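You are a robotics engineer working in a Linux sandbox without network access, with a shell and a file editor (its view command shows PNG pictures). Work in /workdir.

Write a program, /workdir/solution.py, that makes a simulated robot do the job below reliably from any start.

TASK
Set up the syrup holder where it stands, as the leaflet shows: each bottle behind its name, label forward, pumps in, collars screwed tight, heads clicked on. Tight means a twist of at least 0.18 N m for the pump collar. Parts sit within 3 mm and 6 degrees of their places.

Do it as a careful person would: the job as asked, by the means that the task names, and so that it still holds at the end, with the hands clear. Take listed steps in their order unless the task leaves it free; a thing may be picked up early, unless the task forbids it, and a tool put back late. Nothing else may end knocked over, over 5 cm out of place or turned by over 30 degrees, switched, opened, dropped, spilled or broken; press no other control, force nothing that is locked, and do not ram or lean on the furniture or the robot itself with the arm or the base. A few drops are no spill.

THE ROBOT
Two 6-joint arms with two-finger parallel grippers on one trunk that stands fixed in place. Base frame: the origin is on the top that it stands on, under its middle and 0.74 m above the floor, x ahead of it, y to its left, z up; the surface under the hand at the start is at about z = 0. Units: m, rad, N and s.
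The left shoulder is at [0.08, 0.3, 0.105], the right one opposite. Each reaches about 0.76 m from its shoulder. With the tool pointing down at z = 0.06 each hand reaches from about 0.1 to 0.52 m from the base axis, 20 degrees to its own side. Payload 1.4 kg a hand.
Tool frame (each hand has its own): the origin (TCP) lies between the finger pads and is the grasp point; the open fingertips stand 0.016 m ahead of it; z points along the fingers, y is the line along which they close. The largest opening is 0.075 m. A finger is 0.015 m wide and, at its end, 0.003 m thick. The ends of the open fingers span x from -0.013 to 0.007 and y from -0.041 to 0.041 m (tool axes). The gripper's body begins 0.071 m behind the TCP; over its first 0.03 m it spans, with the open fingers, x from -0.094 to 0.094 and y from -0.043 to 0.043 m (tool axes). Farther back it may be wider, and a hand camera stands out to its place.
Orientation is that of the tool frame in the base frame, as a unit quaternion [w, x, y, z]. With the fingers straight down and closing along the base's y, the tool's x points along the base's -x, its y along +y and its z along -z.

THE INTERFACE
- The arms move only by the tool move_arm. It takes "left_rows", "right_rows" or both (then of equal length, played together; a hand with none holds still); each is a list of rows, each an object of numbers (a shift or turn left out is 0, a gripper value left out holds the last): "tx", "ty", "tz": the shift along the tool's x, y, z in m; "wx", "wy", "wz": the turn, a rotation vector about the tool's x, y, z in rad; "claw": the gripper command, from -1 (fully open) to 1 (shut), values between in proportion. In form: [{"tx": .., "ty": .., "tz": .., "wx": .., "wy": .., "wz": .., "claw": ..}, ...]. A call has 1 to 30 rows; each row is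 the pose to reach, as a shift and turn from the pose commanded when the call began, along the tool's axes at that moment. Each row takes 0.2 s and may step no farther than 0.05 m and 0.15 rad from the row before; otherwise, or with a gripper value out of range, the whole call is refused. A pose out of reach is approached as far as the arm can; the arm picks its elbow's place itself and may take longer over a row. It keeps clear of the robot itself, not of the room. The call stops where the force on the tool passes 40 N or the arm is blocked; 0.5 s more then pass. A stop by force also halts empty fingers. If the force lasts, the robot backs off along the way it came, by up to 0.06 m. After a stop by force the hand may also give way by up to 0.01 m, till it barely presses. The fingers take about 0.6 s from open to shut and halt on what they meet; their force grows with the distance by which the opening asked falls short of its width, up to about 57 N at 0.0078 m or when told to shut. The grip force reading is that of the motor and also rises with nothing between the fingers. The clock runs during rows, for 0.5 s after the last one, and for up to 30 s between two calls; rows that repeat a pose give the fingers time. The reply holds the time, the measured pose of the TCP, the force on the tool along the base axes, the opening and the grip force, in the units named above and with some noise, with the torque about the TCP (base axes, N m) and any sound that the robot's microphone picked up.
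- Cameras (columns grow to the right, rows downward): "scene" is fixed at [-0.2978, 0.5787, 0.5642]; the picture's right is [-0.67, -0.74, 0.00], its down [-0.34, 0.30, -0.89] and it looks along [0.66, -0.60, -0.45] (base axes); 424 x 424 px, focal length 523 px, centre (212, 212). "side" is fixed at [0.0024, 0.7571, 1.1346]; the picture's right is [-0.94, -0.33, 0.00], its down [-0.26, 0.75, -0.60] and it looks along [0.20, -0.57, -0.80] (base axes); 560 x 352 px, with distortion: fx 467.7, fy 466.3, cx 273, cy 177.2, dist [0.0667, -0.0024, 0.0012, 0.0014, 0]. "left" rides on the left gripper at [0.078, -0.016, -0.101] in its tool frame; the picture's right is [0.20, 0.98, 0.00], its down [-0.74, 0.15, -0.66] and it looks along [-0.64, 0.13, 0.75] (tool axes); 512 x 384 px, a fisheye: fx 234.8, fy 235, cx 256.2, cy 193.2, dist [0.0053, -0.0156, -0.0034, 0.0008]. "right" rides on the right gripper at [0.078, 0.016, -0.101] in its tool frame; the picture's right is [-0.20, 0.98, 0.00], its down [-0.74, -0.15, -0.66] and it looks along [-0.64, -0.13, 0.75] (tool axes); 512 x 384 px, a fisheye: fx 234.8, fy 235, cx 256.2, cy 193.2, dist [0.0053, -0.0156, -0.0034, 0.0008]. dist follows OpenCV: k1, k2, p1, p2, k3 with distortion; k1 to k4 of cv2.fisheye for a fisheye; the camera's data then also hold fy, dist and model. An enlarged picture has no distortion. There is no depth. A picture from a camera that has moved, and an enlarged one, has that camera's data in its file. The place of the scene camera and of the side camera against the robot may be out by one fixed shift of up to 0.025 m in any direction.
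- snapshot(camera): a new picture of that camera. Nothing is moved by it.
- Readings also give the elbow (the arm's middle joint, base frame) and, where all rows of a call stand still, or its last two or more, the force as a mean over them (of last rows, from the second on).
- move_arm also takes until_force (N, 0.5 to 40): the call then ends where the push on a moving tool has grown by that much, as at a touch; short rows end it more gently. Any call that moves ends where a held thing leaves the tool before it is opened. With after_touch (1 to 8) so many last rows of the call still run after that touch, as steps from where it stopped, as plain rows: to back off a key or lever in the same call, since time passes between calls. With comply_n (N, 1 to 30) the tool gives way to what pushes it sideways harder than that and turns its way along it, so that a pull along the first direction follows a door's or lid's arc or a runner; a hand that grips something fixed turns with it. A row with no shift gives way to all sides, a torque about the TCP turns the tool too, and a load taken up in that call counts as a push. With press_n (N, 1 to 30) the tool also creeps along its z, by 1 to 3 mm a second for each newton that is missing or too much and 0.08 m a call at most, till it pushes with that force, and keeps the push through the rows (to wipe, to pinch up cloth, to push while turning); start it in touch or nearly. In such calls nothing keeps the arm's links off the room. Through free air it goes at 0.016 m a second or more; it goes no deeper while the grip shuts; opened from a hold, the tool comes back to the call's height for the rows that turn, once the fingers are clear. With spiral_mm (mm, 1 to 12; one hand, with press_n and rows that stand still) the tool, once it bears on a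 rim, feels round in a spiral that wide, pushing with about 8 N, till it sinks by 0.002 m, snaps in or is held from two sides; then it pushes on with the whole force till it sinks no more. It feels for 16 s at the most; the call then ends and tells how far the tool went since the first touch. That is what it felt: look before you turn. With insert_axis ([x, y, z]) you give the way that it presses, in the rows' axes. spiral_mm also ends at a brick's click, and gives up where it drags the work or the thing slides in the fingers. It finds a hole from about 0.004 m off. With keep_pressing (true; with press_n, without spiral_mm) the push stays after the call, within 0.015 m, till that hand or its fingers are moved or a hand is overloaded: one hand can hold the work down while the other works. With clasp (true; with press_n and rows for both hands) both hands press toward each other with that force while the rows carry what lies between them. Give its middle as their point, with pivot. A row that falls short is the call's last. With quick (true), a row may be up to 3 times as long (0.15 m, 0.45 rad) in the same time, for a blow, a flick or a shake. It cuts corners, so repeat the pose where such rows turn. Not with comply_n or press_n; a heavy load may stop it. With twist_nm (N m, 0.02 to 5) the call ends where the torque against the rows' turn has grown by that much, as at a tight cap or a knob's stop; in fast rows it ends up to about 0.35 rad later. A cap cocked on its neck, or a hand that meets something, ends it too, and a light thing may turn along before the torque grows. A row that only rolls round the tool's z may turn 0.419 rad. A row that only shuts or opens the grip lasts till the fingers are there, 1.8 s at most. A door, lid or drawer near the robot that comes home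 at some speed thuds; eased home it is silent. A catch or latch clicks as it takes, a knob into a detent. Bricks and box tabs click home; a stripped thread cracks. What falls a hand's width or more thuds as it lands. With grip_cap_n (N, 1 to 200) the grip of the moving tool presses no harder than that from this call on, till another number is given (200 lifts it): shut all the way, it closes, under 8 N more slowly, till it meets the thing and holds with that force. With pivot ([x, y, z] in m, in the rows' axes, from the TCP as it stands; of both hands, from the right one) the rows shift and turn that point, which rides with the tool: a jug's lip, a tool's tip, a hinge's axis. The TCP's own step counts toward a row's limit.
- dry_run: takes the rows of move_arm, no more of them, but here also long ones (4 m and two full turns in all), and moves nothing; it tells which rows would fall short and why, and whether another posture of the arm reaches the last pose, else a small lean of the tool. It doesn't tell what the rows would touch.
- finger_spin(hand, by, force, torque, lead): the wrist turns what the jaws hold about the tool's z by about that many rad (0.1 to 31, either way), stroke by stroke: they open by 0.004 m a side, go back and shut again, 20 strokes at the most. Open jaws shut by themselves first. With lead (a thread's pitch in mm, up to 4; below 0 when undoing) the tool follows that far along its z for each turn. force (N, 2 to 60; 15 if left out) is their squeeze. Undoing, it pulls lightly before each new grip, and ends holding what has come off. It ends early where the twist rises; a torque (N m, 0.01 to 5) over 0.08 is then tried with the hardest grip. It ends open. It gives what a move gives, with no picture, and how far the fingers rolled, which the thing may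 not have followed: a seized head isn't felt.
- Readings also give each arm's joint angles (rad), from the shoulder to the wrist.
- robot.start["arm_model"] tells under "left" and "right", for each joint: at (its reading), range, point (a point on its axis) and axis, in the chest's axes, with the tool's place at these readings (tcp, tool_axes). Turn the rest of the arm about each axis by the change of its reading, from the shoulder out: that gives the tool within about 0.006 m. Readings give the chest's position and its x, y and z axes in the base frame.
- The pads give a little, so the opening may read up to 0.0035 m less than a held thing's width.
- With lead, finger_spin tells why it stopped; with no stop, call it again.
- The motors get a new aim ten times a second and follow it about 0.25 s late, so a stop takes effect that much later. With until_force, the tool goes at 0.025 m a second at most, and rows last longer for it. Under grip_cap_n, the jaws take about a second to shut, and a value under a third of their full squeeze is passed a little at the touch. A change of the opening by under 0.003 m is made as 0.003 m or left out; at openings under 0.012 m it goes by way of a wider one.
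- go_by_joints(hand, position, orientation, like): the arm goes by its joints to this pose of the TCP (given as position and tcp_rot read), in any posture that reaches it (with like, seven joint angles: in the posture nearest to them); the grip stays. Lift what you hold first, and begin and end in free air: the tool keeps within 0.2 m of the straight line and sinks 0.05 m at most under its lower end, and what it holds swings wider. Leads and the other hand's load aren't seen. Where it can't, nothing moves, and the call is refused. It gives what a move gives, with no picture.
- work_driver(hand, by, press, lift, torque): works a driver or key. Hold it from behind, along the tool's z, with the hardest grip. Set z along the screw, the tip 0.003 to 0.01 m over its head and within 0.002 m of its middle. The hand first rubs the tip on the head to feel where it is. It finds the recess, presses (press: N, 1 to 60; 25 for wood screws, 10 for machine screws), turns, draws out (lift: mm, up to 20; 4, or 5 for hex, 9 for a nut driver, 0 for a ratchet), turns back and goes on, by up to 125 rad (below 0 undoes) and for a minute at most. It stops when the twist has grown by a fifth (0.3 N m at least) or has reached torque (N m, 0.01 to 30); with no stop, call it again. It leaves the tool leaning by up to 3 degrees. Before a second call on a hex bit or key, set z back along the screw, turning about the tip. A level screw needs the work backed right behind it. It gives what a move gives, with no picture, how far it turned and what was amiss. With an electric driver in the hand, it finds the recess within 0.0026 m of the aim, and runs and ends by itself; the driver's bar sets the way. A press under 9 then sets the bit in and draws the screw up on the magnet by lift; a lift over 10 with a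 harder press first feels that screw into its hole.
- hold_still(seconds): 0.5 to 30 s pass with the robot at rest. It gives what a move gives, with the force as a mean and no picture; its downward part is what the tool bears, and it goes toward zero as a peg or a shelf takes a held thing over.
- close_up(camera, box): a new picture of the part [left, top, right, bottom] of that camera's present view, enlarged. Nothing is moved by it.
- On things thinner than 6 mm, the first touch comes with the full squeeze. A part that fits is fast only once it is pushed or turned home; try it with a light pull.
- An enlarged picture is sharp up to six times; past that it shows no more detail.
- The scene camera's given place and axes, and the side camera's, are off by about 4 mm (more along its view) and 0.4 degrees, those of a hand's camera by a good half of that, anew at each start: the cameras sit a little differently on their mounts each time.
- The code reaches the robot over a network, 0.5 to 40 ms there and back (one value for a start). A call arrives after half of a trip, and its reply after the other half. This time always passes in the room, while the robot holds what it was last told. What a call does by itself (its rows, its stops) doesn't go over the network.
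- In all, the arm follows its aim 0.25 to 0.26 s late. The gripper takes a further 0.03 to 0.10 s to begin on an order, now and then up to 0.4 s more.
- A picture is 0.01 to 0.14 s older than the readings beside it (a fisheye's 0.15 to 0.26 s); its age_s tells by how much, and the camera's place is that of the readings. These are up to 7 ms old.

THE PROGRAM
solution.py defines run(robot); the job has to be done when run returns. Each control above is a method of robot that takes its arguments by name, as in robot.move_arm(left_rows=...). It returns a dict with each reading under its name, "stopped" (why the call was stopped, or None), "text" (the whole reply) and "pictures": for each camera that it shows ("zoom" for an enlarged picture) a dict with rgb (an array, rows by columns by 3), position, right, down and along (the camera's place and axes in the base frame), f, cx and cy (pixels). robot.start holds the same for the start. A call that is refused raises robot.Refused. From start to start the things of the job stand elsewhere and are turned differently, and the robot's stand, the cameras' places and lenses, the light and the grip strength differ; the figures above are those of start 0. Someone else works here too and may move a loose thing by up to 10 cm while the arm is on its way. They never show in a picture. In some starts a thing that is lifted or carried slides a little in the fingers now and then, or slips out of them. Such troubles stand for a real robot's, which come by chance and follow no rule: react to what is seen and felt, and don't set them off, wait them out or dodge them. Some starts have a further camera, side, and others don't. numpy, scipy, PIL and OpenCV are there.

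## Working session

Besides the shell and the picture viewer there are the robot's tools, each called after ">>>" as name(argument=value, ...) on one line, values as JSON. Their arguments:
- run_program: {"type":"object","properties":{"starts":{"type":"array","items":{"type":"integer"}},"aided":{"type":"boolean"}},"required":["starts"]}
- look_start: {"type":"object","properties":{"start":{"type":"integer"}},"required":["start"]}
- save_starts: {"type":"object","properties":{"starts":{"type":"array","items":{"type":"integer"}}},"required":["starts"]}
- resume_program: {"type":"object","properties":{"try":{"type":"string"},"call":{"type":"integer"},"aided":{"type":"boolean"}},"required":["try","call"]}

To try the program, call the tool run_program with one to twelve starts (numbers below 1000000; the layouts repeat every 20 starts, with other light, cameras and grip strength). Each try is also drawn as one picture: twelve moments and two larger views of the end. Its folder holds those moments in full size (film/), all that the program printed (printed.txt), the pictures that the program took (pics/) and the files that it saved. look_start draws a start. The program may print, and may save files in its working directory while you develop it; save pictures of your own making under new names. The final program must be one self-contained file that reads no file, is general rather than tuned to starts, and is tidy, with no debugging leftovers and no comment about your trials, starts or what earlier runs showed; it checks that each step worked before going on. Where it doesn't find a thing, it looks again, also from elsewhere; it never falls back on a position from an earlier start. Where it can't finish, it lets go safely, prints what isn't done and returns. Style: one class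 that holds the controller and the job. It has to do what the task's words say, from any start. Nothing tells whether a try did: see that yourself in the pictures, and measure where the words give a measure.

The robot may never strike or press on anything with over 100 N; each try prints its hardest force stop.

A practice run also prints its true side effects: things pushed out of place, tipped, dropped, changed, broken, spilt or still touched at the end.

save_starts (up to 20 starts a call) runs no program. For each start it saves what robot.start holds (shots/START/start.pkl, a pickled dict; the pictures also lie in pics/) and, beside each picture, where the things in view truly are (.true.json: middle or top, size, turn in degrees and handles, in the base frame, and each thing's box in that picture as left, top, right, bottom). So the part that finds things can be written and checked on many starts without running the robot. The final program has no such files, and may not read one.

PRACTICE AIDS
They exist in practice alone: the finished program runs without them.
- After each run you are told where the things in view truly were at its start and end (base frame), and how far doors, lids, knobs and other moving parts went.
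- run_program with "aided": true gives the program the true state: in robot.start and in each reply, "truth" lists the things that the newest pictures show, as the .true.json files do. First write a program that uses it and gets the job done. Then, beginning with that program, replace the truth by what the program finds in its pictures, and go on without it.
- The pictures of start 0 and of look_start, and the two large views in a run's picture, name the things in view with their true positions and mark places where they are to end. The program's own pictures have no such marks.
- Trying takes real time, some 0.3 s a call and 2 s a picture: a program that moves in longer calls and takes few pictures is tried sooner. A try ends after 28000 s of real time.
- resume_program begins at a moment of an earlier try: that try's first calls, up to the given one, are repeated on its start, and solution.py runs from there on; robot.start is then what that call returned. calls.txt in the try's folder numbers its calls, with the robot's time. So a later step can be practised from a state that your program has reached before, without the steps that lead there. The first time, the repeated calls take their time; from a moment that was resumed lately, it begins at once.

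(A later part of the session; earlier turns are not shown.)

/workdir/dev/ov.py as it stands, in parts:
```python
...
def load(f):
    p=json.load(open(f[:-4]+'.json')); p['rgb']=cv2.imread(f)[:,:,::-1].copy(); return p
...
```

```bash
cd /workdir; ls; ls dev runs; wc dev/*.py; cat dev/syrup.py
```

```text
dev
mont.py
pics
runs
shots
solution.py
start0
dev:
__pycache__
c6.pkl
cal5.pkl
cal5b.pkl
kin.py
lab.py
ov.py
rig.py
syrup.py
t1.py
t10.py
t11.py
t2.py
t3.py
t4.py
t5.py
t6.py
t7.py
t8.py
t9.py
v1.py
v2.py
v3.py
vis.py

runs:
002_start1
003_start2
004_start2
005_start2
006_start2
007_start0
007_start1
007_start10
007_start14
007_start15
007_start17
007_start19
007_start4
007_start5
007_start7
007_start8
007_start9
008_start20
008_start21
008_start24
008_start27
008_start28
008_start29
008_start34
008_start37
   56   149  2518 dev/kin.py
   80   272  4523 dev/lab.py
   32   106  1731 dev/ov.py
   53   223  3098 dev/rig.py
  597  3835 31692 dev/syrup.py
   23    75  1424 dev/t1.py
   14    53   774 dev/t10.py
   17    40   895 dev/t11.py
   25    61  1697 dev/t2.py
   51   166  3559 dev/t3.py
   10    33   602 dev/t4.py
   12    36   585 dev/t5.py
   33   127  2119 dev/t6.py
   35    86  1871 dev/t7.py
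   23    60  1538 dev/t8.py
   12    40   959 dev/t9.py
   23    64   982 dev/v1.py
   60   193  3352 dev/v2.py
   26    87  1361 dev/v3.py
  120   323  6799 dev/vis.py
 1302  6029 72079 total
"""Sets up the syrup holder: bottles in, pumps in, collars tight, heads on."""
import time
from types import SimpleNamespace as Record

import cv2
import numpy as np
from scipy.ndimage import gaussian_filter1d
from scipy.spatial import ConvexHull
from scipy.spatial.transform import Rotation

MM, DEG = 0.001, np.pi / 180
X, Y, Z = np.eye(3)
OTHER = {"left": "right", "right": "left"}


# ---------------------------------------------------------------- poses

def frame(position=(0, 0, 0), turn=(0, 0, 0)):
    """4 x 4 poses from positions and rotation vectors."""
    position, turn = np.broadcast_arrays(np.array(position, float), np.array(turn, float))
    pose = np.tile(np.eye(4), position.shape[:-1] + (1, 1))
    pose[..., :3, :3] = Rotation.from_rotvec(turn.reshape(-1, 3).copy()).as_matrix().reshape(pose[..., :3, :3].shape)
    pose[..., :3, 3] = position
    return pose


def about(axis, angle):
    return frame(turn=np.multiply.outer(angle, axis))


def rotvec(pose):
    return Rotation.from_matrix(pose[..., :3, :3].reshape(-1, 3, 3)).as_rotvec().reshape(pose.shape[:-2] + (3,))


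def inverse(pose):
    return np.linalg.inv(pose)


def carried(pose, points):
    """The points of a body that has this pose (or each of these poses)."""
    return points @ np.swapaxes(pose[..., :3, :3], -1, -2) + pose[..., None, :3, 3]


def nudged(pose, step):
    """Shifts a pose by step[:3] and turns it about its own origin by step[3:]."""
    step = np.asarray(step, float)
    moved = frame(turn=step[..., 3:]) @ pose
    moved[..., :3, 3] = pose[..., :3, 3] + step[..., :3]
    return moved


def between(start, end):
    """The step that nudges start to end."""
    return np.concatenate([end[..., :3, 3] - start[..., :3, 3], rotvec(end @ inverse(start))], -1)


def raised(pose, height):
    return frame(np.multiply.outer(height, Z)) @ pose


def leaning(position, azimuth, tilt):
    """A tool pose whose fingers close level and point down, leaning toward the azimuth."""
    return frame(position) @ about(Z, azimuth) @ about(Y, np.pi - np.asarray(tilt))


def twists(pose, axes):
    """World twists (6 x 6) of shifts along these axes and of turns about them through the pose's origin."""
    return np.block([[axes, np.cross(pose[:3, 3], axes.T).T], [0 * axes, axes]])


def unit(vectors):
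    return vectors / (np.linalg.norm(vectors, axis=-1, keepdims=True) + 1e-12)


def dot(a, b):
    return np.einsum("...i,...i", a, b)


# ---------------------------------------------------------------- the arms

JOINT_AXES = (Z, Y, Y, Y, X, Z)
LINKS = np.array([(0.02, 0, 0), (0, 0, 0.264), (0, 0, 0.2523), (0, 0, 0.074), (0, 0, 0), (0.044, 0, 0.1663)])
JOINT_RANGE = np.array([(-2.0, -0.75, 0.2, -1.296, -1.4, -2.059), (2.0, 1.9, 2.6, 1.776, 1.4, 2.059)])
USUAL_JOINTS = np.array([0, 0.1, 1.3, 1.3, 0, 0])
LINK_MASSES = np.array([0, 1.0, 0.9, 0.6, 0, 0.5])
# How far an arm may be from its readings: zero, play, sag and scale of each joint,
# then the foot's pose, the tool's pose, and a rest that changes with the posture.
ARM_DOUBT = np.r_[[1.8 * DEG] * 6, [0.25 * DEG] * 6, [0.2 * DEG] * 6, [0.3 * DEG] * 6, [3 * MM] * 3, [0.8 * DEG] * 3,
                  [2 * MM] * 3, [1 * DEG] * 3, [0.8 * MM] * 3, [0.2 * DEG] * 3]


def chain(foot, joints):
    """The frame at the end of each link; the last one is the tool."""
    frames = [foot]
    for k, (axis, link) in enumerate(zip(JOINT_AXES, LINKS)):
        frames.append(frames[-1] @ about(axis, joints[..., k]) @ frame(link))
    return np.stack(frames[1:], -3)


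def joints_for(foot, tool):
    """Joint angles for tool poses; out of reach, the elbow comes out straight."""
    tool = inverse(foot) @ tool
    wrist = tool[..., :3, 3] - tool[..., :3, :3] @ LINKS[5]
    swing = np.arctan2(wrist[..., 1], wrist[..., 0])
    local = about(Z, -swing) @ tool
    pitch = np.arctan2(local[..., 0, 2], local[..., 2, 2]) % (2 * np.pi)
    out = np.hypot(wrist[..., 0], wrist[..., 1]) - LINKS[0, 0] - LINKS[3, 2] * np.sin(pitch)
    up = wrist[..., 2] - LINKS[3, 2] * np.cos(pitch)
    upper, fore = LINKS[1:3, 2]
    elbow = np.arccos(np.clip((out ** 2 + up ** 2 - upper ** 2 - fore ** 2) / (2 * upper * fore), -1, 1))
    shoulder = np.arctan2(out, up) - np.arctan2(fore * np.sin(elbow), upper + fore * np.cos(elbow))
    return np.stack([swing, shoulder, elbow, pitch - shoulder - elbow, -np.arcsin(np.clip(local[..., 1, 2], -1, 1)),
                     np.arctan2(local[..., 1, 0], local[..., 1, 1])], -1)


def slack(joints):
    """The least angle by which any joint is inside its range."""
    return np.minimum(joints - JOINT_RANGE[0], JOINT_RANGE[1] - joints).min(-1)


# ---------------------------------------------------------------- shapes
# A shape is a list of convex solids. A tint weighs log red, green and blue so that
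# the sum is greater inside the solid's outline than outside; ANY takes any contrast.

DARK, LIGHT, ANY = (-0.33, -0.33, -0.33), (0.33, 0.33, 0.33), (0, 0, 0)
GREY, YELLOW = (-0.7, 0.1, 0.9), (0.6, 0.4, -1.0)
FLAVOURS = {"vanilla": (0.4, 0.6, -1.0), "caramel": (1.0, -0.8, -0.2), "mint": (-1.2, 1.2, 0.0)}


def marks(a, b, face, back, outward, tint):
    """Sample points of an edge: place, direction, the two faces' normals, the way out, the tint."""
    length = np.linalg.norm(b - a)
    count = max(1, round(length / np.clip(length / 12, 3 * MM, 12 * MM)))
    return np.array([[a + (b - a) * (k + 0.5) / count, (b - a) / length, face, back, outward, tint]
                     for k in range(count)], float)


def solid(corners, tint=None, opaque=True):
    """A convex solid from its corners in mm; with a tint, its outline is looked for."""
    corners = np.array(corners, float) * MM
    hull = ConvexHull(corners)
    normals, edges, skin = hull.equations[:, :3], [np.zeros((0, 6, 3))], []
    for i, triangle in enumerate(hull.simplices):
        a, b, c = corners[triangle]
        n = int(np.ceil(max(map(np.linalg.norm, (b - a, c - b, a - c))) / (8 * MM)))
        skin += [a + (b - a) * u / n + (c - a) * v / n for u in range(n + 1) for v in range(n + 1 - u)]
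        for k, j in enumerate(hull.neighbors[i]):
            if tint and j > i and normals[i] @ normals[j] < 0.999:
                edges.append(marks(*corners[np.delete(triangle, k)], normals[i], normals[j],
                                   normals[i] + normals[j], tint))
    return Record(planes=np.unique(hull.equations.round(6), axis=0), corners=corners, edges=np.concatenate(edges),
                  skin=np.array(skin), tint=tint, opaque=opaque)


def patch(corners, normal, tint):
    """A flat, convex patch of colour that shows from one side."""
    corners = np.array(corners, float) * MM
    edges = [marks(a, b, normal, 0 * normal, unit(a + b - 2 * corners.mean(0)), tint)
             for a, b in zip(corners, np.roll(corners, 1, 0))]
    return Record(planes=None, edges=np.concatenate(edges), tint=tint)


def ring(radius, z, half=0):
    """Corners of a level circle, or of a square with corners of that radius."""
    angles = (np.arange(24) + 0.5) * np.pi / 12
    way = np.c_[np.cos(angles), np.sin(angles)]
    return np.c_[1.004 * radius * way + max(half - radius, 0) * np.sign(way), np.full(24, z)]


def lathed(*stations):
    return np.vstack([ring(*station) for station in stations])


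def block(xs, ys, zs):
    return [(x, y, z) for x in xs for y in ys for z in zs]


def plate(x, ys, zs):
    return [(x, ys[0], zs[0]), (x, ys[1], zs[0]), (x, ys[1], zs[1]), (x, ys[0], zs[1])]


def shape(*parts):
    solids = [part for part in parts if part.planes is not None]
    skin = np.vstack([part.skin for part in solids])
    _, sparse = np.unique(np.round(skin / (8 * MM)), axis=0, return_index=True)
    return Record(solids=solids, edges=np.concatenate([part.edges for part in parts]),
                  skin=np.unique(np.vstack([skin[sparse]] + [part.corners for part in solids]), axis=0))


POCKETS = (75 * MM, 0.0, -75 * MM)
BOARD_TOP, POCKET_FLOOR, HOLDER_TOP, BOTTLE_TOP = 8 * MM, 4 * MM, 34 * MM, 130 * MM
BOARD = shape(solid(block((-145, 145), (-230, 230), (-8, 0))),
              patch([(-145, -230, 0), (145, -230, 0), (145, 230, 0), (-145, 230, 0)], Z, GREY),
              solid(block((68, 112), (-224, -30), (118, 126))),
              solid(block((68, 112), (-224, -216), (0, 118))), solid(block((68, 112), (-38, -30), (0, 118))))
HOLDER = shape(solid(block((-36, 36), (-113, 113), (4, 34)), DARK),
               *[patch(plate(-36.4, (y / MM - 31.4, y / MM + 31.4), (12, 29.6)), -X, LIGHT) for y in POCKETS])
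LABEL = patch(plate(-26.4, (-20, 20), (41, 80.9)), -X, LIGHT)
BOTTLES = {name: shape(solid(lathed((5, 1.5, 25), (5, 95.5, 25)), tint), patch(ring(5, 95.5, 25), Z, LIGHT),
                       solid(lathed((6, 0, 26), (6, 96, 26), (10, 102, 23.5), (13.7, 112)), opaque=False),
                       solid(lathed((13.7, 112), (13.7, 130)), opaque=False), LABEL)
           for name, tint in FLAVOURS.items()}
PUMP = shape(solid(lathed((3, -121), (3, -46)), ANY), solid(lathed((3, -46), (7.4, -40), (7.4, 0)), ANY),
             solid(lathed((13.6, 0), (13.6, 2.7)), LIGHT), solid(lathed((7.9, 2.7), (7.9, 19.5), (6.3, 21)), DARK),
             solid(lathed((4.5, 21), (4.5, 41)), LIGHT))
COLLAR = shape(solid(lathed((18.3, 0), (18.3, 14), (17.6, 18)), YELLOW), patch(ring(8.7, 18.1), Z, DARK))
HEAD = shape(solid(lathed((12, 0), (12, 11)), DARK), solid(lathed((14, 11.5), (14, 19.5), (12.3, 22)), DARK),
             solid([(x, y, z + 17) for x in (-13, -39) for y, z, _ in ring(3.4, 0)[::2]], DARK),
             solid([(x + 0.85 * u, y, z - 0.53 * u) for x, z in ((-37, 16.5), (-41.7, 9.3))
                    for u, y, _ in ring(3.4, 0)[::2]], DARK))
# Sections of a finger from its tip: z, the x of its back, the y of its inner and outer face.
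FINGER_SECTIONS = ((16, -4.6, 0, 2.8), (-11, -28, 0.8, 7.6), (-34, -49, 2.3, 17))
FINGERS = {side: shape(*[solid([(x, side * y, z) for z, back, *ys in pair for x in (7, back) for y in ys], DARK)
                         for pair in zip(FINGER_SECTIONS, FINGER_SECTIONS[1:])],
                       solid(np.multiply(block((7, -94), (5, 25), (-62, -52)) + block((7, -49), (3, 17), (-34,))
                                         + [(-94, 7, -40), (-94, 22, -40), (-33, 5, -13)], (1, side, 1))))
           for side in (1, -1)}
PALM = shape(solid(block((-94, 8), (-55, 55), (-88, -56))), solid(lathed((31, -88), (31, -200)) - (44, 0, 0)))
CAMERA = shape(solid(block((-13, 13), (-13, 13), (-26, -1))))
STALK = shape(solid(block((-20, -19), (-7, 7), (-135, -118)) + block((82, 83), (-20, 20), (-120, -106)), opaque=False))


def showing(edges, eye):
    """Which edge points lie on an outline as seen from the eye (or each eye), in the shape's frame."""
    front = eye @ edges[:, 2].T - dot(edges[:, 2], edges[:, 0])
    back = eye @ edges[:, 3].T - dot(edges[:, 3], edges[:, 0])
    grazing = 0.2 * np.linalg.norm(eye - edges[:, 0].mean(0), axis=-1, keepdims=True) * ~edges[:, 3].any(1)
    return (front > grazing) != (back > 0)


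def pierces(part, starts, ends, margin):
    """Which segments, given in the solid's frame, pass within the margin of it."""
    middle = part.corners.mean(0)
    way = unit(ends - starts)
    radius = np.linalg.norm(part.corners - middle, axis=1).max() + abs(margin)
    near = np.linalg.norm(np.cross(middle - starts, way), axis=1) < radius
    a, b = (points[near] @ part.planes[:, :3].T + part.planes[:, 3] - margin for points in (starts, ends))
    crossing = a / np.where(a == b, 1e-12, a - b)
    enters = np.where(a > 0, np.where(b > 0, 2, crossing), 0).max(1)
    near[near] = enters < np.where((a <= 0) & (b > 0), crossing, 1).min(1)
    return near


# ---------------------------------------------------------------- pictures

def pixels(view, points):
    """Where points in the camera's frame show; pixel centres lie at whole numbers."""
    x, y, z = np.moveaxis(points, -1, 0)
    if view.fisheye is None:
        scale = 1 / np.maximum(z, 1e-3)
    else:
        radius = np.hypot(x, y) + 1e-9
        angle = np.minimum(np.arctan2(radius, z), 1.5)
        scale = angle * np.polyval([*view.fisheye[::-1], 1], angle ** 2) / radius
    return np.stack([x * scale, y * scale], -1) * view.focal + view.centre


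def framed(view, at, border=4):
    size = np.array(view.image.shape[1::-1])
    inside = ((at > border) & (at < size - border)).all(-1)
    if view.fisheye is not None:
        inside &= np.linalg.norm(at - size / 2, axis=-1) < size[0] / 2 - border - 4
    return inside


def colours(view, at):
    """Log colours at these pixels."""
    flat = np.resize(np.clip(at, -9, 999).astype(np.float32), (at.size // 1024 + 1, 512, 2))
    found = cv2.remap(view.image, flat, None, cv2.INTER_LINEAR, borderMode=cv2.BORDER_REPLICATE)
    return found.reshape(-1, 3)[:at.size // 2].reshape(at.shape[:-1] + (3,))


def tinted(change, tint):
    """How strongly a change of log colour is the one that the tint expects."""
    return np.where(tint.any(-1), dot(change, tint), np.abs(change).mean(-1))


def nearest_edges(view, at, normal, tint, window):
    """Offset along each normal of the best edge within its window, and that edge's strength."""
    reach = int(window.max()) + 4
    steps = np.arange(-reach, reach + 1.0)
    line = at[:, None] + steps[:, None] * normal[:, None]
    aside = normal[:, None, ::-1] * (1.5, -1.5)
    profile = (colours(view, line - aside) + colours(view, line) + colours(view, line + aside)) / 3
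    slope = tinted(-gaussian_filter1d(profile, 0.9, axis=1, order=1, mode="nearest"), tint[:, None])
    before, peak, after = slope[:, :-2], slope[:, 1:-1], slope[:, 2:]
    offset = steps[1:-1] + np.clip(0.5 * (before - after) / np.minimum(before - 2 * peak + after, -1e-9), -1, 1)
    valid = (peak > before) & (peak >= after) & (abs(offset) < window[:, None]) & framed(view, line[:, 1:-1], 1)
    best = np.argmax(valid * np.maximum(peak, 0) ** 0.7 * np.exp(-(offset / window[:, None]) ** 2), axis=1)
< truncated lines 371-427 >
...n(doubt)))
        self.cov[size:, size:] = np.diag(doubt ** 2)
        return slice(size, len(self.cov))

    def add(self, kind, form, parent, pose=np.eye(4), doubt=(0,) * 6):
        thing = Record(kind=kind, name=kind, shape=form, at=self.slots(np.zeros(6)), match=0.0, seen=0)
        self.things.append(thing)
        self.attach(thing, parent, pose, doubt)
        return thing

    def attach(self, thing, parent, pose, doubt):
        """Gives a thing a new pose in a parent's frame, known within the doubt (mm and degrees)."""
        thing.parent, thing.pose = parent, pose
        self.cov[thing.at] = self.cov[:, thing.at] = 0
        self.loosen(thing, doubt)
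        self.update()

    def loosen(self, thing, doubt):
        """Adds doubt (mm and degrees) to a thing's pose, or to the changing rest of an arm's error."""
        last = slice(thing.at.stop - 6, thing.at.stop)
        self.cov[last, last] += np.diag((np.repeat((MM, DEG), 3) * doubt) ** 2)

    def joint_terms(self, arm, joints, play):
        """What the zero, play, sag and scale of each joint are multiplied by."""
        frames = chain(arm.foot, joints)
        ends = frames[..., :3, 3]
        pivots = ends - np.einsum("...kij,kj->...ki", frames[..., :3, :3], LINKS)
        axes = np.einsum("...kij,kj->...ki", frames[..., :3, :3], JOINT_AXES)
        weights = 9.8 * np.triu(np.ones((6, 6))) * (LINK_MASSES + arm.load * np.eye(6)[5])
        torque = dot(np.cross(weights @ ends - weights.sum(1)[:, None] * pivots, -Z), axes)
        return np.stack(np.broadcast_arrays(1.0, play, torque, joints - USUAL_JOINTS), -2)

    def update(self):
        """Works out each world pose, and the twist that it makes when the filter's state changes."""
        for arm in self.arms.values():
            terms = self.joint_terms(arm, arm.joints, arm.play)
            at_foot, at_tool, rest = arm.error[24:].reshape(3, 6)
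            foot = nudged(arm.foot, at_foot)
            frames = chain(foot, arm.joints + (terms * arm.error[:24].reshape(4, 6)).sum(0))
            arm.world = nudged(frames[-1] @ frame(at_tool[:3], at_tool[3:]), rest)
            axes = np.einsum("kij,kj->ki", frames[:, :3, :3], JOINT_AXES)
            joints = np.hstack([np.cross(np.vstack([foot[:3, 3], frames[:-1, :3, 3]]), axes), axes]).T
            arm.moves = np.zeros((6, len(self.cov)))
            arm.moves[:, arm.at] = np.hstack([joints * term for term in terms] + [
                twists(foot, np.eye(3)), twists(arm.world, arm.world[:3, :3]), twists(arm.world, np.eye(3))])
            arm.links = np.vstack([foot[:3, 3], frames[:4, :3, 3]])
            for side, finger in arm.fingers.items():
                finger.pose = frame(side * arm.width / 2 * Y)
        for thing in sorted(self.things, key=lambda thing: len(self.lineage(thing))):
            base = thing.parent.world if thing.parent else np.eye(4)
            thing.world = base @ thing.pose
            thing.moves = thing.parent.moves.copy() if thing.parent else np.zeros((6, len(self.cov)))
            thing.moves[:, thing.at] = twists(thing.world, base[:3, :3])

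    def lineage(self, thing):
        return [thing] + self.lineage(thing.parent) if thing else []

    def shift(self, step):
        for arm in self.arms.values():
            arm.error = arm.error + step[arm.at]
        for thing in self.things:
            thing.pose = nudged(thing.pose, step[thing.at])
        self.update()

    def note(self, reply):
        """Takes in a reply's readings. What was known of an arm's rest error fades as it moves."""
        self.reply = reply
        for hand, arm in self.arms.items():
            w, *xyz = reply[hand + "_tcp_rot"]
            arm.read = frame(reply[hand + "_position"], Rotation.from_quat([*xyz, w]).as_rotvec())
            arm.width = reply[hand + "_gripper_width"]
            joints = joints_for(arm.foot, arm.read)
            kept = np.exp(-np.linalg.norm(joints - arm.joints) / 0.4)
            rest = slice(arm.at.stop - 6, arm.at.stop)
            self.cov[rest] *= kept
            self.cov[:, rest] *= kept
            self.cov[rest, rest] += (1 - kept ** 2) * np.diag(ARM_DOUBT[-6:] ** 2)
            arm.error[-6:] *= kept
            arm.joints = joints
        self.update()

    # ------------------------------------------------------------ seeing

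    def picture(self, arm, target=None, radius=0.05):
        """A whole picture of a hand's camera, or a close-up of a ball round the target."""
        if target is None:
            taken = self.robot.snapshot(camera=arm.hand)["pictures"][arm.hand]
        else:
            point = carried(inverse(arm.camera.world), target[None])[0]
            half = np.clip(arm.lens.focal[0] * radius / np.linalg.norm(point), 45, 100)
            size = np.array(arm.lens.image.shape[1::-1])
            middle = np.clip(pixels(arm.lens, point), half + 2, size - half - 2)
            box = [int(side) for side in (*(middle - half), *(middle + half))]
            taken = self.robot.close_up(camera=arm.hand, box=box)["pictures"]["zoom"]
        view = Record(arm=arm, pose=arm.camera.world, fisheye=taken["dist"] if target is None else None,
                      focal=np.array([taken["f"], taken.get("fy", taken["f"])]),
                      centre=np.array([taken["cx"], taken["cy"]]) - 0.5,
                      image=cv2.GaussianBlur(np.log(taken["rgb"].astype(np.float32) + 20), (0, 0), 0.6))
        covered = np.zeros(view.image.shape[:2], np.uint8)
        for thing in (arm.parts[1], *arm.fingers.values()):
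            for part in thing.shape.solids:
                points = carried(inverse(view.pose) @ thing.world, part.skin)
                at = pixels(view, points[points[:, 2] > 0.01])
                if len(at):
                    cv2.fillConvexPoly(covered, cv2.convexHull(np.int32(at)), 1)
        view.covered = cv2.dilate(covered, np.ones((7, 7))) > 0
        if target is None:
            arm.lens = view
        return view

    def outline(self, view, things):
        """The edge points of these things that should show in a view: their owners and their data."""
        eye, owners, edges = view.pose[:3, 3], [], []
        for number, thing in enumerate(things):
            own = thing.shape.edges[showing(thing.shape.edges, carried(inverse(thing.world), eye[None])[0])]
            own = own[framed(view, pixels(view, carried(inverse(view.pose) @ thing.world, own[:, 0])))]
            owners.append(np.full(len(own), number))
            edges.append(own)
        owners, edges = np.concatenate(owners), np.concatenate(edges)
        worlds = np.array([thing.world for thing in things])[owners]
        points = carried(worlds, edges[:, :1])[:, 0]
        way = unit(eye - points)
        hidden = np.zeros(len(points), bool)
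        for thing in self.things:
            own = np.array([other is thing for other in things])[owners]
            for part in thing.shape.solids:
                if part.opaque and thing is not view.arm.camera:
                    alike = (edges[:, 5] == part.tint).all(1) if part.tint else np.zeros(len(own), bool)
                    starts = points + way * np.where(alike, -0.15, np.where(own, 0, 4 * MM))[:, None]
                    starts, end = carried(inverse(thing.world), starts), carried(inverse(thing.world), eye[None])
                    for some, margin in ((own, -0.3 * MM), (~own, 1.5 * MM)):
                        hidden[some] |= pierces(part, starts[some], end + 0 * starts[some], margin)
        return owners[~hidden], edges[~hidden]

    def sightings(self, view, things, owners, edges, widest):
        """Finds the edge points in a view: their offsets in pixels, and how these follow the filter's state."""
        to_camera = inverse(view.pose)
        worlds = np.array([thing.world for thing in things])[owners]
        points = carried(worlds, edges[:, :1])[:, 0]
        at = pixels(view, carried(to_camera, points))
        slope = (pixels(view, carried(to_camera, points[:, None] + 1e-5 * np.eye(3))) - at[:, None]) / 1e-5
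        along, outward = np.einsum("nij,naj->ani", worlds[:, :3, :3], edges[:, (1, 4)])
        normal = unit(np.einsum("ni,nij->nj", along, slope))[:, ::-1] * (1, -1)
        gain = np.einsum("nij,nj->ni", slope, normal)
        sign = np.sign(dot(gain, outward))[:, None]
        normal, gain = normal * sign, gain * sign
        moves = np.array([thing.moves - view.arm.camera.moves for thing in things])
        rows = np.einsum("ni,nik->nk", np.hstack([gain, np.cross(points, gain)]), moves[owners])
        noise = np.hypot(0.4, 0.2 * MM * np.linalg.norm(gain, axis=1))
        window = np.maximum(np.minimum(3 * np.sqrt(dot(rows @ self.cov, rows)), widest), 0) + 3 * noise
        offset, strength = nearest_edges(view, at, normal, edges[:, 5], window)
        weight = np.clip((strength - 0.012) / 0.03, 0, 1) / noise ** 2
        weight *= np.minimum(1, 25 / np.maximum(np.bincount(owners, strength > 0.02), 1))[owners]
        return Record(owners=owners, rows=rows, offset=offset, weight=weight, noise=noise, window=window, at=at,
                      normal=normal, strength=strength)

    def fit(self, view, things, start=None, widest=25):
        """Corrects the filter by the outlines of these things, and notes how well each of them matched."""
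        size = len(self.cov)
        prior = np.pad(self.cov, (0, len(things)))
        prior[size:, size:] = 0.5 ** 2 * np.eye(len(things))  # each outline may show swollen or shrunk
        total = np.pad(np.zeros(size) if start is None else start, (0, len(things)))
        self.shift(total)
        for stage in range(5):
            view.pose = view.arm.camera.world
            if stage % 2 == 0:
                owners, edges = self.outline(view, things)
            if not len(owners):
                self.shift(-total)
                return
            seen = self.sightings(view, things, owners, edges, widest * 0.45 ** stage)
            rows = np.hstack([seen.rows, np.eye(len(things))[owners]])
            wanted = seen.offset + seen.rows @ total[:size]
            before = total
            for scale in (0.8, 0.55, 0.4):
                weight = seen.weight / (1 + ((wanted - rows @ total) / (scale * seen.window + seen.noise)) ** 2) ** 2
                after = np.linalg.solve(np.eye(len(prior)) + prior @ (rows.T * weight) @ rows, prior)
                total = after @ (rows.T @ (weight * wanted))
            self.shift(total - before)
        self.cov = (after + after.T)[:size, :size] / 2
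        view.pose = view.arm.camera.world
        matched = (seen.strength > 0.02) & (abs(wanted - rows @ total) < 2.5 * seen.noise)
        for number, thing in enumerate(things):
            thing.seen = np.sum(owners == number)
            thing.match = matched[owners == number].sum() / max(thing.seen, 1)
        view.found, view.matched = seen, matched

    def likeness(self, views, edges, poses, reach):
        """How well a shape's outline fits at each pose, in the one or two views that suit it best."""
        sums, counts = np.transpose([contrast(view, edges, poses, reach) for view in views], (1, 0, 2))
        return np.sort(sums / (counts + 15), axis=0)[-2:].mean(0)

    def refine(self, views, edges, pose, spread, reach, draws=400):
        """The best pose near a given one. The spread turns unit random numbers into nudges."""
        best = np.zeros((1, spread.shape[1]))
        for size in (1, 0.5, 0.25, 0.12, 0.06):
            tried = np.vstack([best, np.resize(best, (draws, best.shape[1]))
                               + size * self.random.standard_normal((draws, best.shape[1]))])
            scores = self.likeness(views, edges, nudged(pose, tried @ spread.T), max(reach * size, 1.5 * MM))
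            best = tried[np.argsort(-scores)[:draws // 40]]
        return best[0], scores.max()

    def guess(self, view, thing, reach, draws=1500):
        """A step of the filter's state that lays a thing's outline on a view, however unsure its pose."""
        view.pose = view.arm.camera.world
        follows = np.linalg.solve(twists(thing.world, np.eye(3)), thing.moves - view.arm.camera.moves)
        spread = np.linalg.cholesky(follows @ self.cov @ follows.T + 1e-12 * np.eye(6))
        best, _ = self.refine([view], thing.shape.edges, thing.world, spread, reach, draws)
        return self.cov @ follows.T @ np.linalg.solve(spread.T, best)

    # ------------------------------------------------------------ moving

    def readings_for(self, arm, poses, play=None):
        """The joint angles to be read when the tool truly is at these poses."""
        at_foot, at_tool, rest = arm.error[24:].reshape(3, 6)
        joints = joints_for(nudged(arm.foot, at_foot), nudged(poses, -rest) @ inverse(frame(at_tool[:3], at_tool[3:])))
        read = joints
        for _ in range(2):
            terms = self.joint_terms(arm, read, arm.play if play is None else play)
            read = joints - (terms * arm.error[:24].reshape(4, 6)).sum(-2)
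        return read

    def move(self, arm, poses, claw=None, speed=0.15, **options):
        """Takes the tool through the poses in straight stretches, starting and ending gently."""
        poses = np.array([arm.world, *poses])
        steps = between(poses[:-1], poses[1:])
        lengths = np.maximum(np.linalg.norm(steps[:, :3], axis=1) / (0.2 * speed),
                             np.linalg.norm(steps[:, 3:], axis=1) / min(0.12, speed)) + 1e-6
        marks = np.r_[0, np.cumsum(lengths)]
        count = int(np.ceil(marks[-1])) + (marks[-1] > 0.3)
        progress = np.cumsum(np.minimum(1, np.minimum(np.arange(count) + 1, count - np.arange(count)) / 2))
        progress *= marks[-1] / progress[-1]
        stretch = np.clip(np.searchsorted(marks, progress) - 1, 0, len(steps) - 1)
        path = nudged(poses[stretch], steps[stretch] * ((progress - marks[stretch]) / lengths[stretch])[:, None])
        plays = [arm.play]
        for change in np.diff([arm.joints, *self.readings_for(arm, path)], axis=0):
            plays.append(np.clip(plays[-1] + change / (0.3 * DEG), -1, 1))
        aims = chain(arm.foot, self.readings_for(arm, path, np.array(plays[1:])))[:, -1]
        aims, origin = np.concatenate([aims, aims[-1:]]), arm.read
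        arm.play = plays[-1]
        for first in range(0, len(aims), 30):
            local = inverse(origin) @ aims[first:first + 30]
            rows = [dict(zip(("tx", "ty", "tz", "wx", "wy", "wz"), map(float, row)), **self.claw(claw))
                    for row in np.hstack([local[:, :3, 3], rotvec(local)])]
            self.note(self.robot.move_arm(**{arm.hand + "_rows": rows}, **options))
            if self.reply["stopped"]:
                return False
            origin = origin @ local[-1]
        return True

    def claw(self, width):
        return {} if width is None else {"claw": float(np.clip(1 - 2 * width / 0.075, -1, 1))}
```

```bash
cd /workdir; cat dev/rig.py; echo ------; cat dev/v1.py; echo ------; cat dev/v3.py; echo ------; cat solution.py
```

```text
"""Dev harness: logs every call, keeps pictures for offline replay."""
import sys, pickle, time, copy, os, traceback
sys.path.insert(0,'/workdir/dev')
import numpy as np
np.set_printoptions(precision=4,suppress=True,linewidth=190)
import syrup
from syrup import *
class Tap:
    def __init__(s,robot):
        s._r=robot; s.start=robot.start; s.Refused=robot.Refused; s.log=[]; s.n=0; s.t0=time.time(); s.busy=0; s.truth=robot.start.get('truth')
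    def __getattr__(s,name):
        if name.startswith('_'): raise AttributeError(name)
        def call(**k):
            t=time.time(); r=getattr(s._r,name)(**k); s.n+=1; s.busy+=time.time()-t
            s.log.append((name,k,{a:({c:{x:y for x,y in p.items() if x!='rgb'} for c,p in b.items()} if a=='pictures' else b) for a,b in r.items()}))
            if 'truth' in r: s.truth=r['truth']
            extra=[l for l in r['text'].split('\n') if l.strip() and not l.startswith(('t:','left_','right_','chest','left joints','right joints','truth','taken','head pan')) and 'times; it' not in l]
            if extra or r['stopped']: print('   !',s.n,name,r['stopped'],extra)
            return r
        return call
    def save(s):
        pickle.dump(({a:b for a,b in s.start.items()},s.log),open('log.pkl','wb')); print('calls',s.n,'real time %.0f, in calls %.0f'%(time.time()-s.t0,s.busy))
class Replay:
    class Refused(Exception): pass
    def __init__(s,run):
        import glob, cv2
        s.start,s.log=pickle.load(open(run+'/log.pkl','rb')); s.n=0; s.truth=s.start.get('truth')
        s.files=sorted((f for f in glob.glob(run+'/pics/*.png') if not os.path.basename(f).startswith('000')),key=lambda f:int(os.path.basename(f).split('_')[0]))
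        s.k=0
    def __getattr__(s,name):
        if name.startswith('_'): raise AttributeError(name)
        def call(**k):
            nm,_,r=s.log[s.n]; s.n+=1
            assert nm==name,(s.n,nm,name)
            r=dict(r); r['pictures']={c:dict(p) for c,p in r['pictures'].items()}
            for p in r['pictures'].values():
                p['rgb']=cv2.imread(s.files[s.k])[:,:,::-1].copy(); s.k+=1
            if 'truth' in r: s.truth=r['truth']
            return r
        return call
def rgb(view,gain=1.3): return np.clip(255*((np.exp(view.image)-20).clip(0)/255*gain)**0.75,0,255).astype(np.uint8)
def shown(view,sc=1.5):
    im=cv2.resize(rgb(view),None,fx=sc,fy=sc,interpolation=cv2.INTER_CUBIC)
    if hasattr(view,'found'):
        for u,m in zip(view.found.at,view.matched):
            cv2.circle(im,tuple(np.int32(((u+.5)*sc-.5)*8)),7,(0,255,0) if m else (255,0,0),-1,cv2.LINE_AA,3)
    return im
def tile(ims,cols,out='/workdir/pics/m.png'):
    h=max(i.shape[0] for i in ims);w=max(i.shape[1] for i in ims);rows=-(-len(ims)//cols)
    W=np.zeros((rows*h,cols*w,3),np.uint8)
    for i,im in enumerate(ims): W[i//cols*h:i//cols*h+im.shape[0],i%cols*w:i%cols*w+im.shape[1]]=im
    cv2.imwrite(out,W[:,:,::-1])
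def fmt(T): return '(%.1f %.1f %.1f | %.1f %.1f %.1f)'%(*T[:3,3]/MM,np.degrees(np.arcsin(T[0,2])),np.degrees(np.arcsin(T[1,2])),np.degrees(np.arctan2(T[1,0],T[0,0])))
------
from rig import *
import glob
def survey(run):
    r=Replay(run); s=SyrupStation(r); steps=[]
    while r.n<len(r.log):
        name,k,_=r.log[r.n]
        if name=='move_arm':
            old={h:a.joints for h,a in s.arms.items()}
            s.note(r.move_arm())
            for h,a in s.arms.items(): a.play=np.clip(a.play+np.where(abs(a.joints-old[h])>.01,a.joints-old[h],0)/(0.3*DEG),-1,1)
            s.update()
        else:
            a=s.arms[k['camera']]
            yield s,r,s.picture(a,None if name=='snapshot' else a.world[:3,3])
if __name__=='__main__':
    ims=[]
    for n in (0,7):
        for i,(s,r,v) in enumerate(survey(f'../runs/007_start{n}')):
            if i%7 in (0,1,5,6):
                t=time.time(); s.fit(v,list(v.arm.fingers.values()))
                print(n,i,[(f.seen,round(f.match,2)) for f in v.arm.fingers.values()],fmt(v.arm.camera.pose),round(time.time()-t,2))
                if v.fisheye is None: ims.append(shown(v,1))
    tile(ims,4)
------
from v1 import *
def truth(r,name): return [t for t in r.start['truth'] if name in t['name']]
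def base(run,verbose=True):
    views=[]
    for i,(s,r,v) in enumerate(survey(run)):
        t=time.time()
        if i==0:
            s.board=s.add('board',BOARD,None,frame((.33,0,BOARD_TOP)),(60,80,1,.1,.1,8)); s.holder=None
        fingers=list(v.arm.fingers.values())
        s.fit(v,fingers)
        if v.fisheye is None: continue
        st=s.guess(v,s.board,0.03 if i%7==0 else 0.01,3000 if i%7==0 else 800)
        s.fit(v,[s.board]+([s.holder] if s.holder else []),st,widest=8)
        if s.holder is None:
            s.holder=s.add('holder',HOLDER,s.board,np.eye(4),(70,70,.3,.1,.1,10))
            st=s.guess(v,s.holder,0.02,3000); s.fit(v,[s.board,s.holder],st,widest=8)
        if verbose: print(i,fmt(s.board.world),s.board.seen,round(s.board.match,2),fmt(s.holder.pose),s.holder.seen,round(s.holder.match,2),round(time.time()-t,1))
        views.append(v)
    return s,r,views
if __name__=='__main__':
    ims=[]
    for run in sorted(glob.glob('../runs/007_*')):
        s,r,views=base(run,False)
        print(run[-7:],truth(r,'board')[0]['centre'],fmt(s.board.world),fmt(s.holder.pose),[round(v.matched.mean(),2).item() for v in views])
        if run[-1] in '79' and run[-2]=='t': ims+=[shown(v,1) for v in views[:4]+views[5:9]]
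    tile(ims,4)
------
import sys; sys.path.insert(0,'/workdir/dev')
from rig import *
def run(robot):
    r=Tap(robot); s=SyrupStation(r)
    try:
        for h,k in (('left',1),('right',-1)):
            a=s.arms[h]; p=a.world[:3,3]
            s.move(a,[leaning((p[0]-.005,p[1],.155),0,8*DEG),leaning((p[0]-.03,p[1],.2),0,22*DEG),leaning((.21,k*.22,.225),-k*45*DEG,28*DEG)])
        for h,k in (('left',1),('right',-1)):
            a=s.arms[h]
            s.picture(a); s.picture(a,carried(a.world,np.zeros((1,3)))[0],0.05)
            for p,az,t in (((.34,.25,.225),-55,30),((.225,.10,.235),-20,34)):
                s.move(a,[leaning((p[0],k*p[1],p[2]),k*az*DEG,t*DEG)]); s.picture(a)
            t=[t for t in robot.start['truth'] if 'holder' in t['name']][0]['centre']
            s.picture(a,np.array(t),0.12)
            s.move(a,[leaning((.25,k*.25,.225),-k*25*DEG,28*DEG)]); s.picture(a)
    finally: r.save()
```

```bash
cd /workdir; sed -n 255,320p dev/syrup.py; ls runs/008_start20 runs/008_start20/pics; python3 - <<'E'
import pickle
s,l=pickle.load(open('runs/008_start20/log.pkl','rb'))
for t in s['truth']: print(t)
E
```

```text
    return np.stack([x * scale, y * scale], -1) * view.focal + view.centre


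def framed(view, at, border=4):
    size = np.array(view.image.shape[1::-1])
    inside = ((at > border) & (at < size - border)).all(-1)
    if view.fisheye is not None:
        inside &= np.linalg.norm(at - size / 2, axis=-1) < size[0] / 2 - border - 4
    return inside


def colours(view, at):
    """Log colours at these pixels."""
    flat = np.resize(np.clip(at, -9, 999).astype(np.float32), (at.size // 1024 + 1, 512, 2))
    found = cv2.remap(view.image, flat, None, cv2.INTER_LINEAR, borderMode=cv2.BORDER_REPLICATE)
    return found.reshape(-1, 3)[:at.size // 2].reshape(at.shape[:-1] + (3,))


def tinted(change, tint):
    """How strongly a change of log colour is the one that the tint expects."""
    return np.where(tint.any(-1), dot(change, tint), np.abs(change).mean(-1))


def nearest_edges(view, at, normal, tint, window):
    """Offset along each normal of the best edge within its window, and that edge's strength."""
    reach = int(window.max()) + 4
    steps = np.arange(-reach, reach + 1.0)
    line = at[:, None] + steps[:, None] * normal[:, None]
    aside = normal[:, None, ::-1] * (1.5, -1.5)
    profile = (colours(view, line - aside) + colours(view, line) + colours(view, line + aside)) / 3
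    slope = tinted(-gaussian_filter1d(profile, 0.9, axis=1, order=1, mode="nearest"), tint[:, None])
    before, peak, after = slope[:, :-2], slope[:, 1:-1], slope[:, 2:]
    offset = steps[1:-1] + np.clip(0.5 * (before - after) / np.minimum(before - 2 * peak + after, -1e-9), -1, 1)
    valid = (peak > before) & (peak >= after) & (abs(offset) < window[:, None]) & framed(view, line[:, 1:-1], 1)
    best = np.argmax(valid * np.maximum(peak, 0) ** 0.7 * np.exp(-(offset / window[:, None]) ** 2), axis=1)
    rows = np.arange(len(at))
    return offset[rows, best], (peak * valid)[rows, best]


def contrast(view, edges, poses, reach):
    """For each pose of a shape, the summed contrast across its outline and the count of points seen."""
    local = inverse(view.pose) @ poses
    which, k = np.nonzero(showing(edges, inverse(local)[:, :3, 3]))
    point, along, outward = np.einsum("nij,naj->ani", local[which, :3, :3], edges[k][:, (0, 1, 4)])
    point += local[which, :3, 3]
    across = unit(np.cross(along, point))
    across *= reach * np.sign(dot(across, outward))[:, None]
    inner, outer = pixels(view, point - across), pixels(view, point + across)
    seen = framed(view, inner) & framed(view, outer)
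    seen[seen] = ~view.covered[tuple(outer[seen].astype(int).T[::-1])]
    value = np.tanh(tinted(colours(view, inner) - colours(view, outer), edges[k, 5]) / 0.2)
    return np.bincount(which, value * seen, len(poses)), np.bincount(which, seen, len(poses))


class Trouble(Exception):
    """A step did not work."""


class SyrupStation:
    """The controller and the job.

    One Kalman filter holds the errors of both arms, the mounts of the hand cameras and the poses of
    all parts, each relative to what it stands on, sits in or is held by. Outlines in the hand cameras'
    pictures correct it, and all moves are planned for where the fingers truly are.
    """

runs/008_start20:
calls.txt
film
film.png
log.pkl
pics
printed.txt
solution.py

runs/008_start20/pics:
000_left.json
000_left.png
000_right.json
000_right.png
000_scene.json
000_scene.png
000_side.json
000_side.png
004_left.json
004_left.png
005_zoom.json
005_zoom.png
007_left.json
007_left.png
009_left.json
009_left.png
010_zoom.json
010_zoom.png
013_left.json
013_left.png
014_right.json
014_right.png
015_zoom.json
015_zoom.png
017_right.json
017_right.png
019_right.json
019_right.png
020_zoom.json
020_zoom.png
023_right.json
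023_right.png
{'name': 'vanilla syrup bottle', 'centre': [0.417, 0.21, 0.073], 'size': [0.052, 0.052, 0.13], 'yaw': 83.0, 'tilt': 0, 'foot_top_z': [0.008, 0.138]}
{'name': 'syrup pump', 'centre': [0.425, 0.038, 0.094], 'size': [0.027, 0.027, 0.162], 'yaw': -90.0, 'tilt': 0, 'foot_top_z': [0.013, 0.175]}
{'name': 'caramel syrup bottle', 'centre': [0.405, 0.098, 0.073], 'size': [0.052, 0.052, 0.13], 'yaw': 169.0, 'tilt': 0, 'foot_top_z': [0.008, 0.138]}
{'name': 'syrup pump', 'centre': [0.425, -0.027, 0.094], 'size': [0.027, 0.027, 0.162], 'yaw': -90.0, 'tilt': 0, 'foot_top_z': [0.013, 0.175]}
{'name': 'mint syrup bottle', 'centre': [0.42, 0.29, 0.073], 'size': [0.052, 0.052, 0.13], 'yaw': -90.0, 'tilt': 0, 'foot_top_z': [0.008, 0.138]}
{'name': 'syrup pump', 'centre': [0.425, -0.092, 0.094], 'size': [0.027, 0.027, 0.162], 'yaw': -90.0, 'tilt': 0, 'foot_top_z': [0.013, 0.175]}
{'name': 'pump collar', 'centre': [0.223, 0.285, 0.017], 'size': [0.037, 0.037, 0.018], 'yaw': 90.0, 'tilt': 0, 'foot_top_z': [0.008, 0.026]}
{'name': 'pump head', 'centre': [0.211, -0.079, 0.019], 'size': [0.028, 0.059, 0.022], 'yaw': -134.0, 'tilt': 0, 'foot_top_z': [0.008, 0.03]}
{'name': 'pump collar', 'centre': [0.291, 0.285, 0.017], 'size': [0.037, 0.037, 0.018], 'yaw': 90.0, 'tilt': 0, 'foot_top_z': [0.008, 0.026]}
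{'name': 'pump head', 'centre': [0.282, -0.086, 0.019], 'size': [0.028, 0.059, 0.022], 'yaw': 0.0, 'tilt': 0, 'foot_top_z': [0.008, 0.03]}
{'name': 'pump collar', 'centre': [0.353, 0.285, 0.017], 'size': [0.037, 0.037, 0.018], 'yaw': 90.0, 'tilt': 0, 'foot_top_z': [0.008, 0.026]}
{'name': 'pump head', 'centre': [0.344, -0.086, 0.019], 'size': [0.028, 0.059, 0.022], 'yaw': 0.0, 'tilt': 0, 'foot_top_z': [0.008, 0.03]}
{'name': 'syrup leaflet', 'centre': [0.586, -0.38, 0.133], 'size': [0.42, 0.193, 0.265], 'yaw': -94.0, 'tilt': 0, 'foot_top_z': [0.0, 0.265]}
{'name': 'small drying board', 'centre': [0.335, 0.1, 0.067], 'size': [0.46, 0.29, 0.134], 'yaw': -90.0, 'tilt': 0, 'foot_top_z': [0.0, 0.134]}
{'name': 'syrup holder', 'centre': [0.265, 0.1, 0.025], 'size': [0.226, 0.072, 0.034], 'yaw': -90.0, 'tilt': 0, 'foot_top_z': [0.008, 0.042]}
{'name': 'teal t-shirt', 'centre': [0.306, -0.637, 0.037], 'corners': [[0.203, -0.627, 0.006], [0.266, -0.725, 0.007], [0.407, -0.642, 0.042], [0.269, -0.536, 0.014]], 'top_z': 0.11, 'own_corners': [[0.29, -0.655, 0.005], [0.299, -0.604, 0.006], [0.27, -0.549, 0.005], [0.356, -0.682, 0.005]], 'lies_open': 0.18, 'neck': [0.303, -0.609, 0.068]}
```

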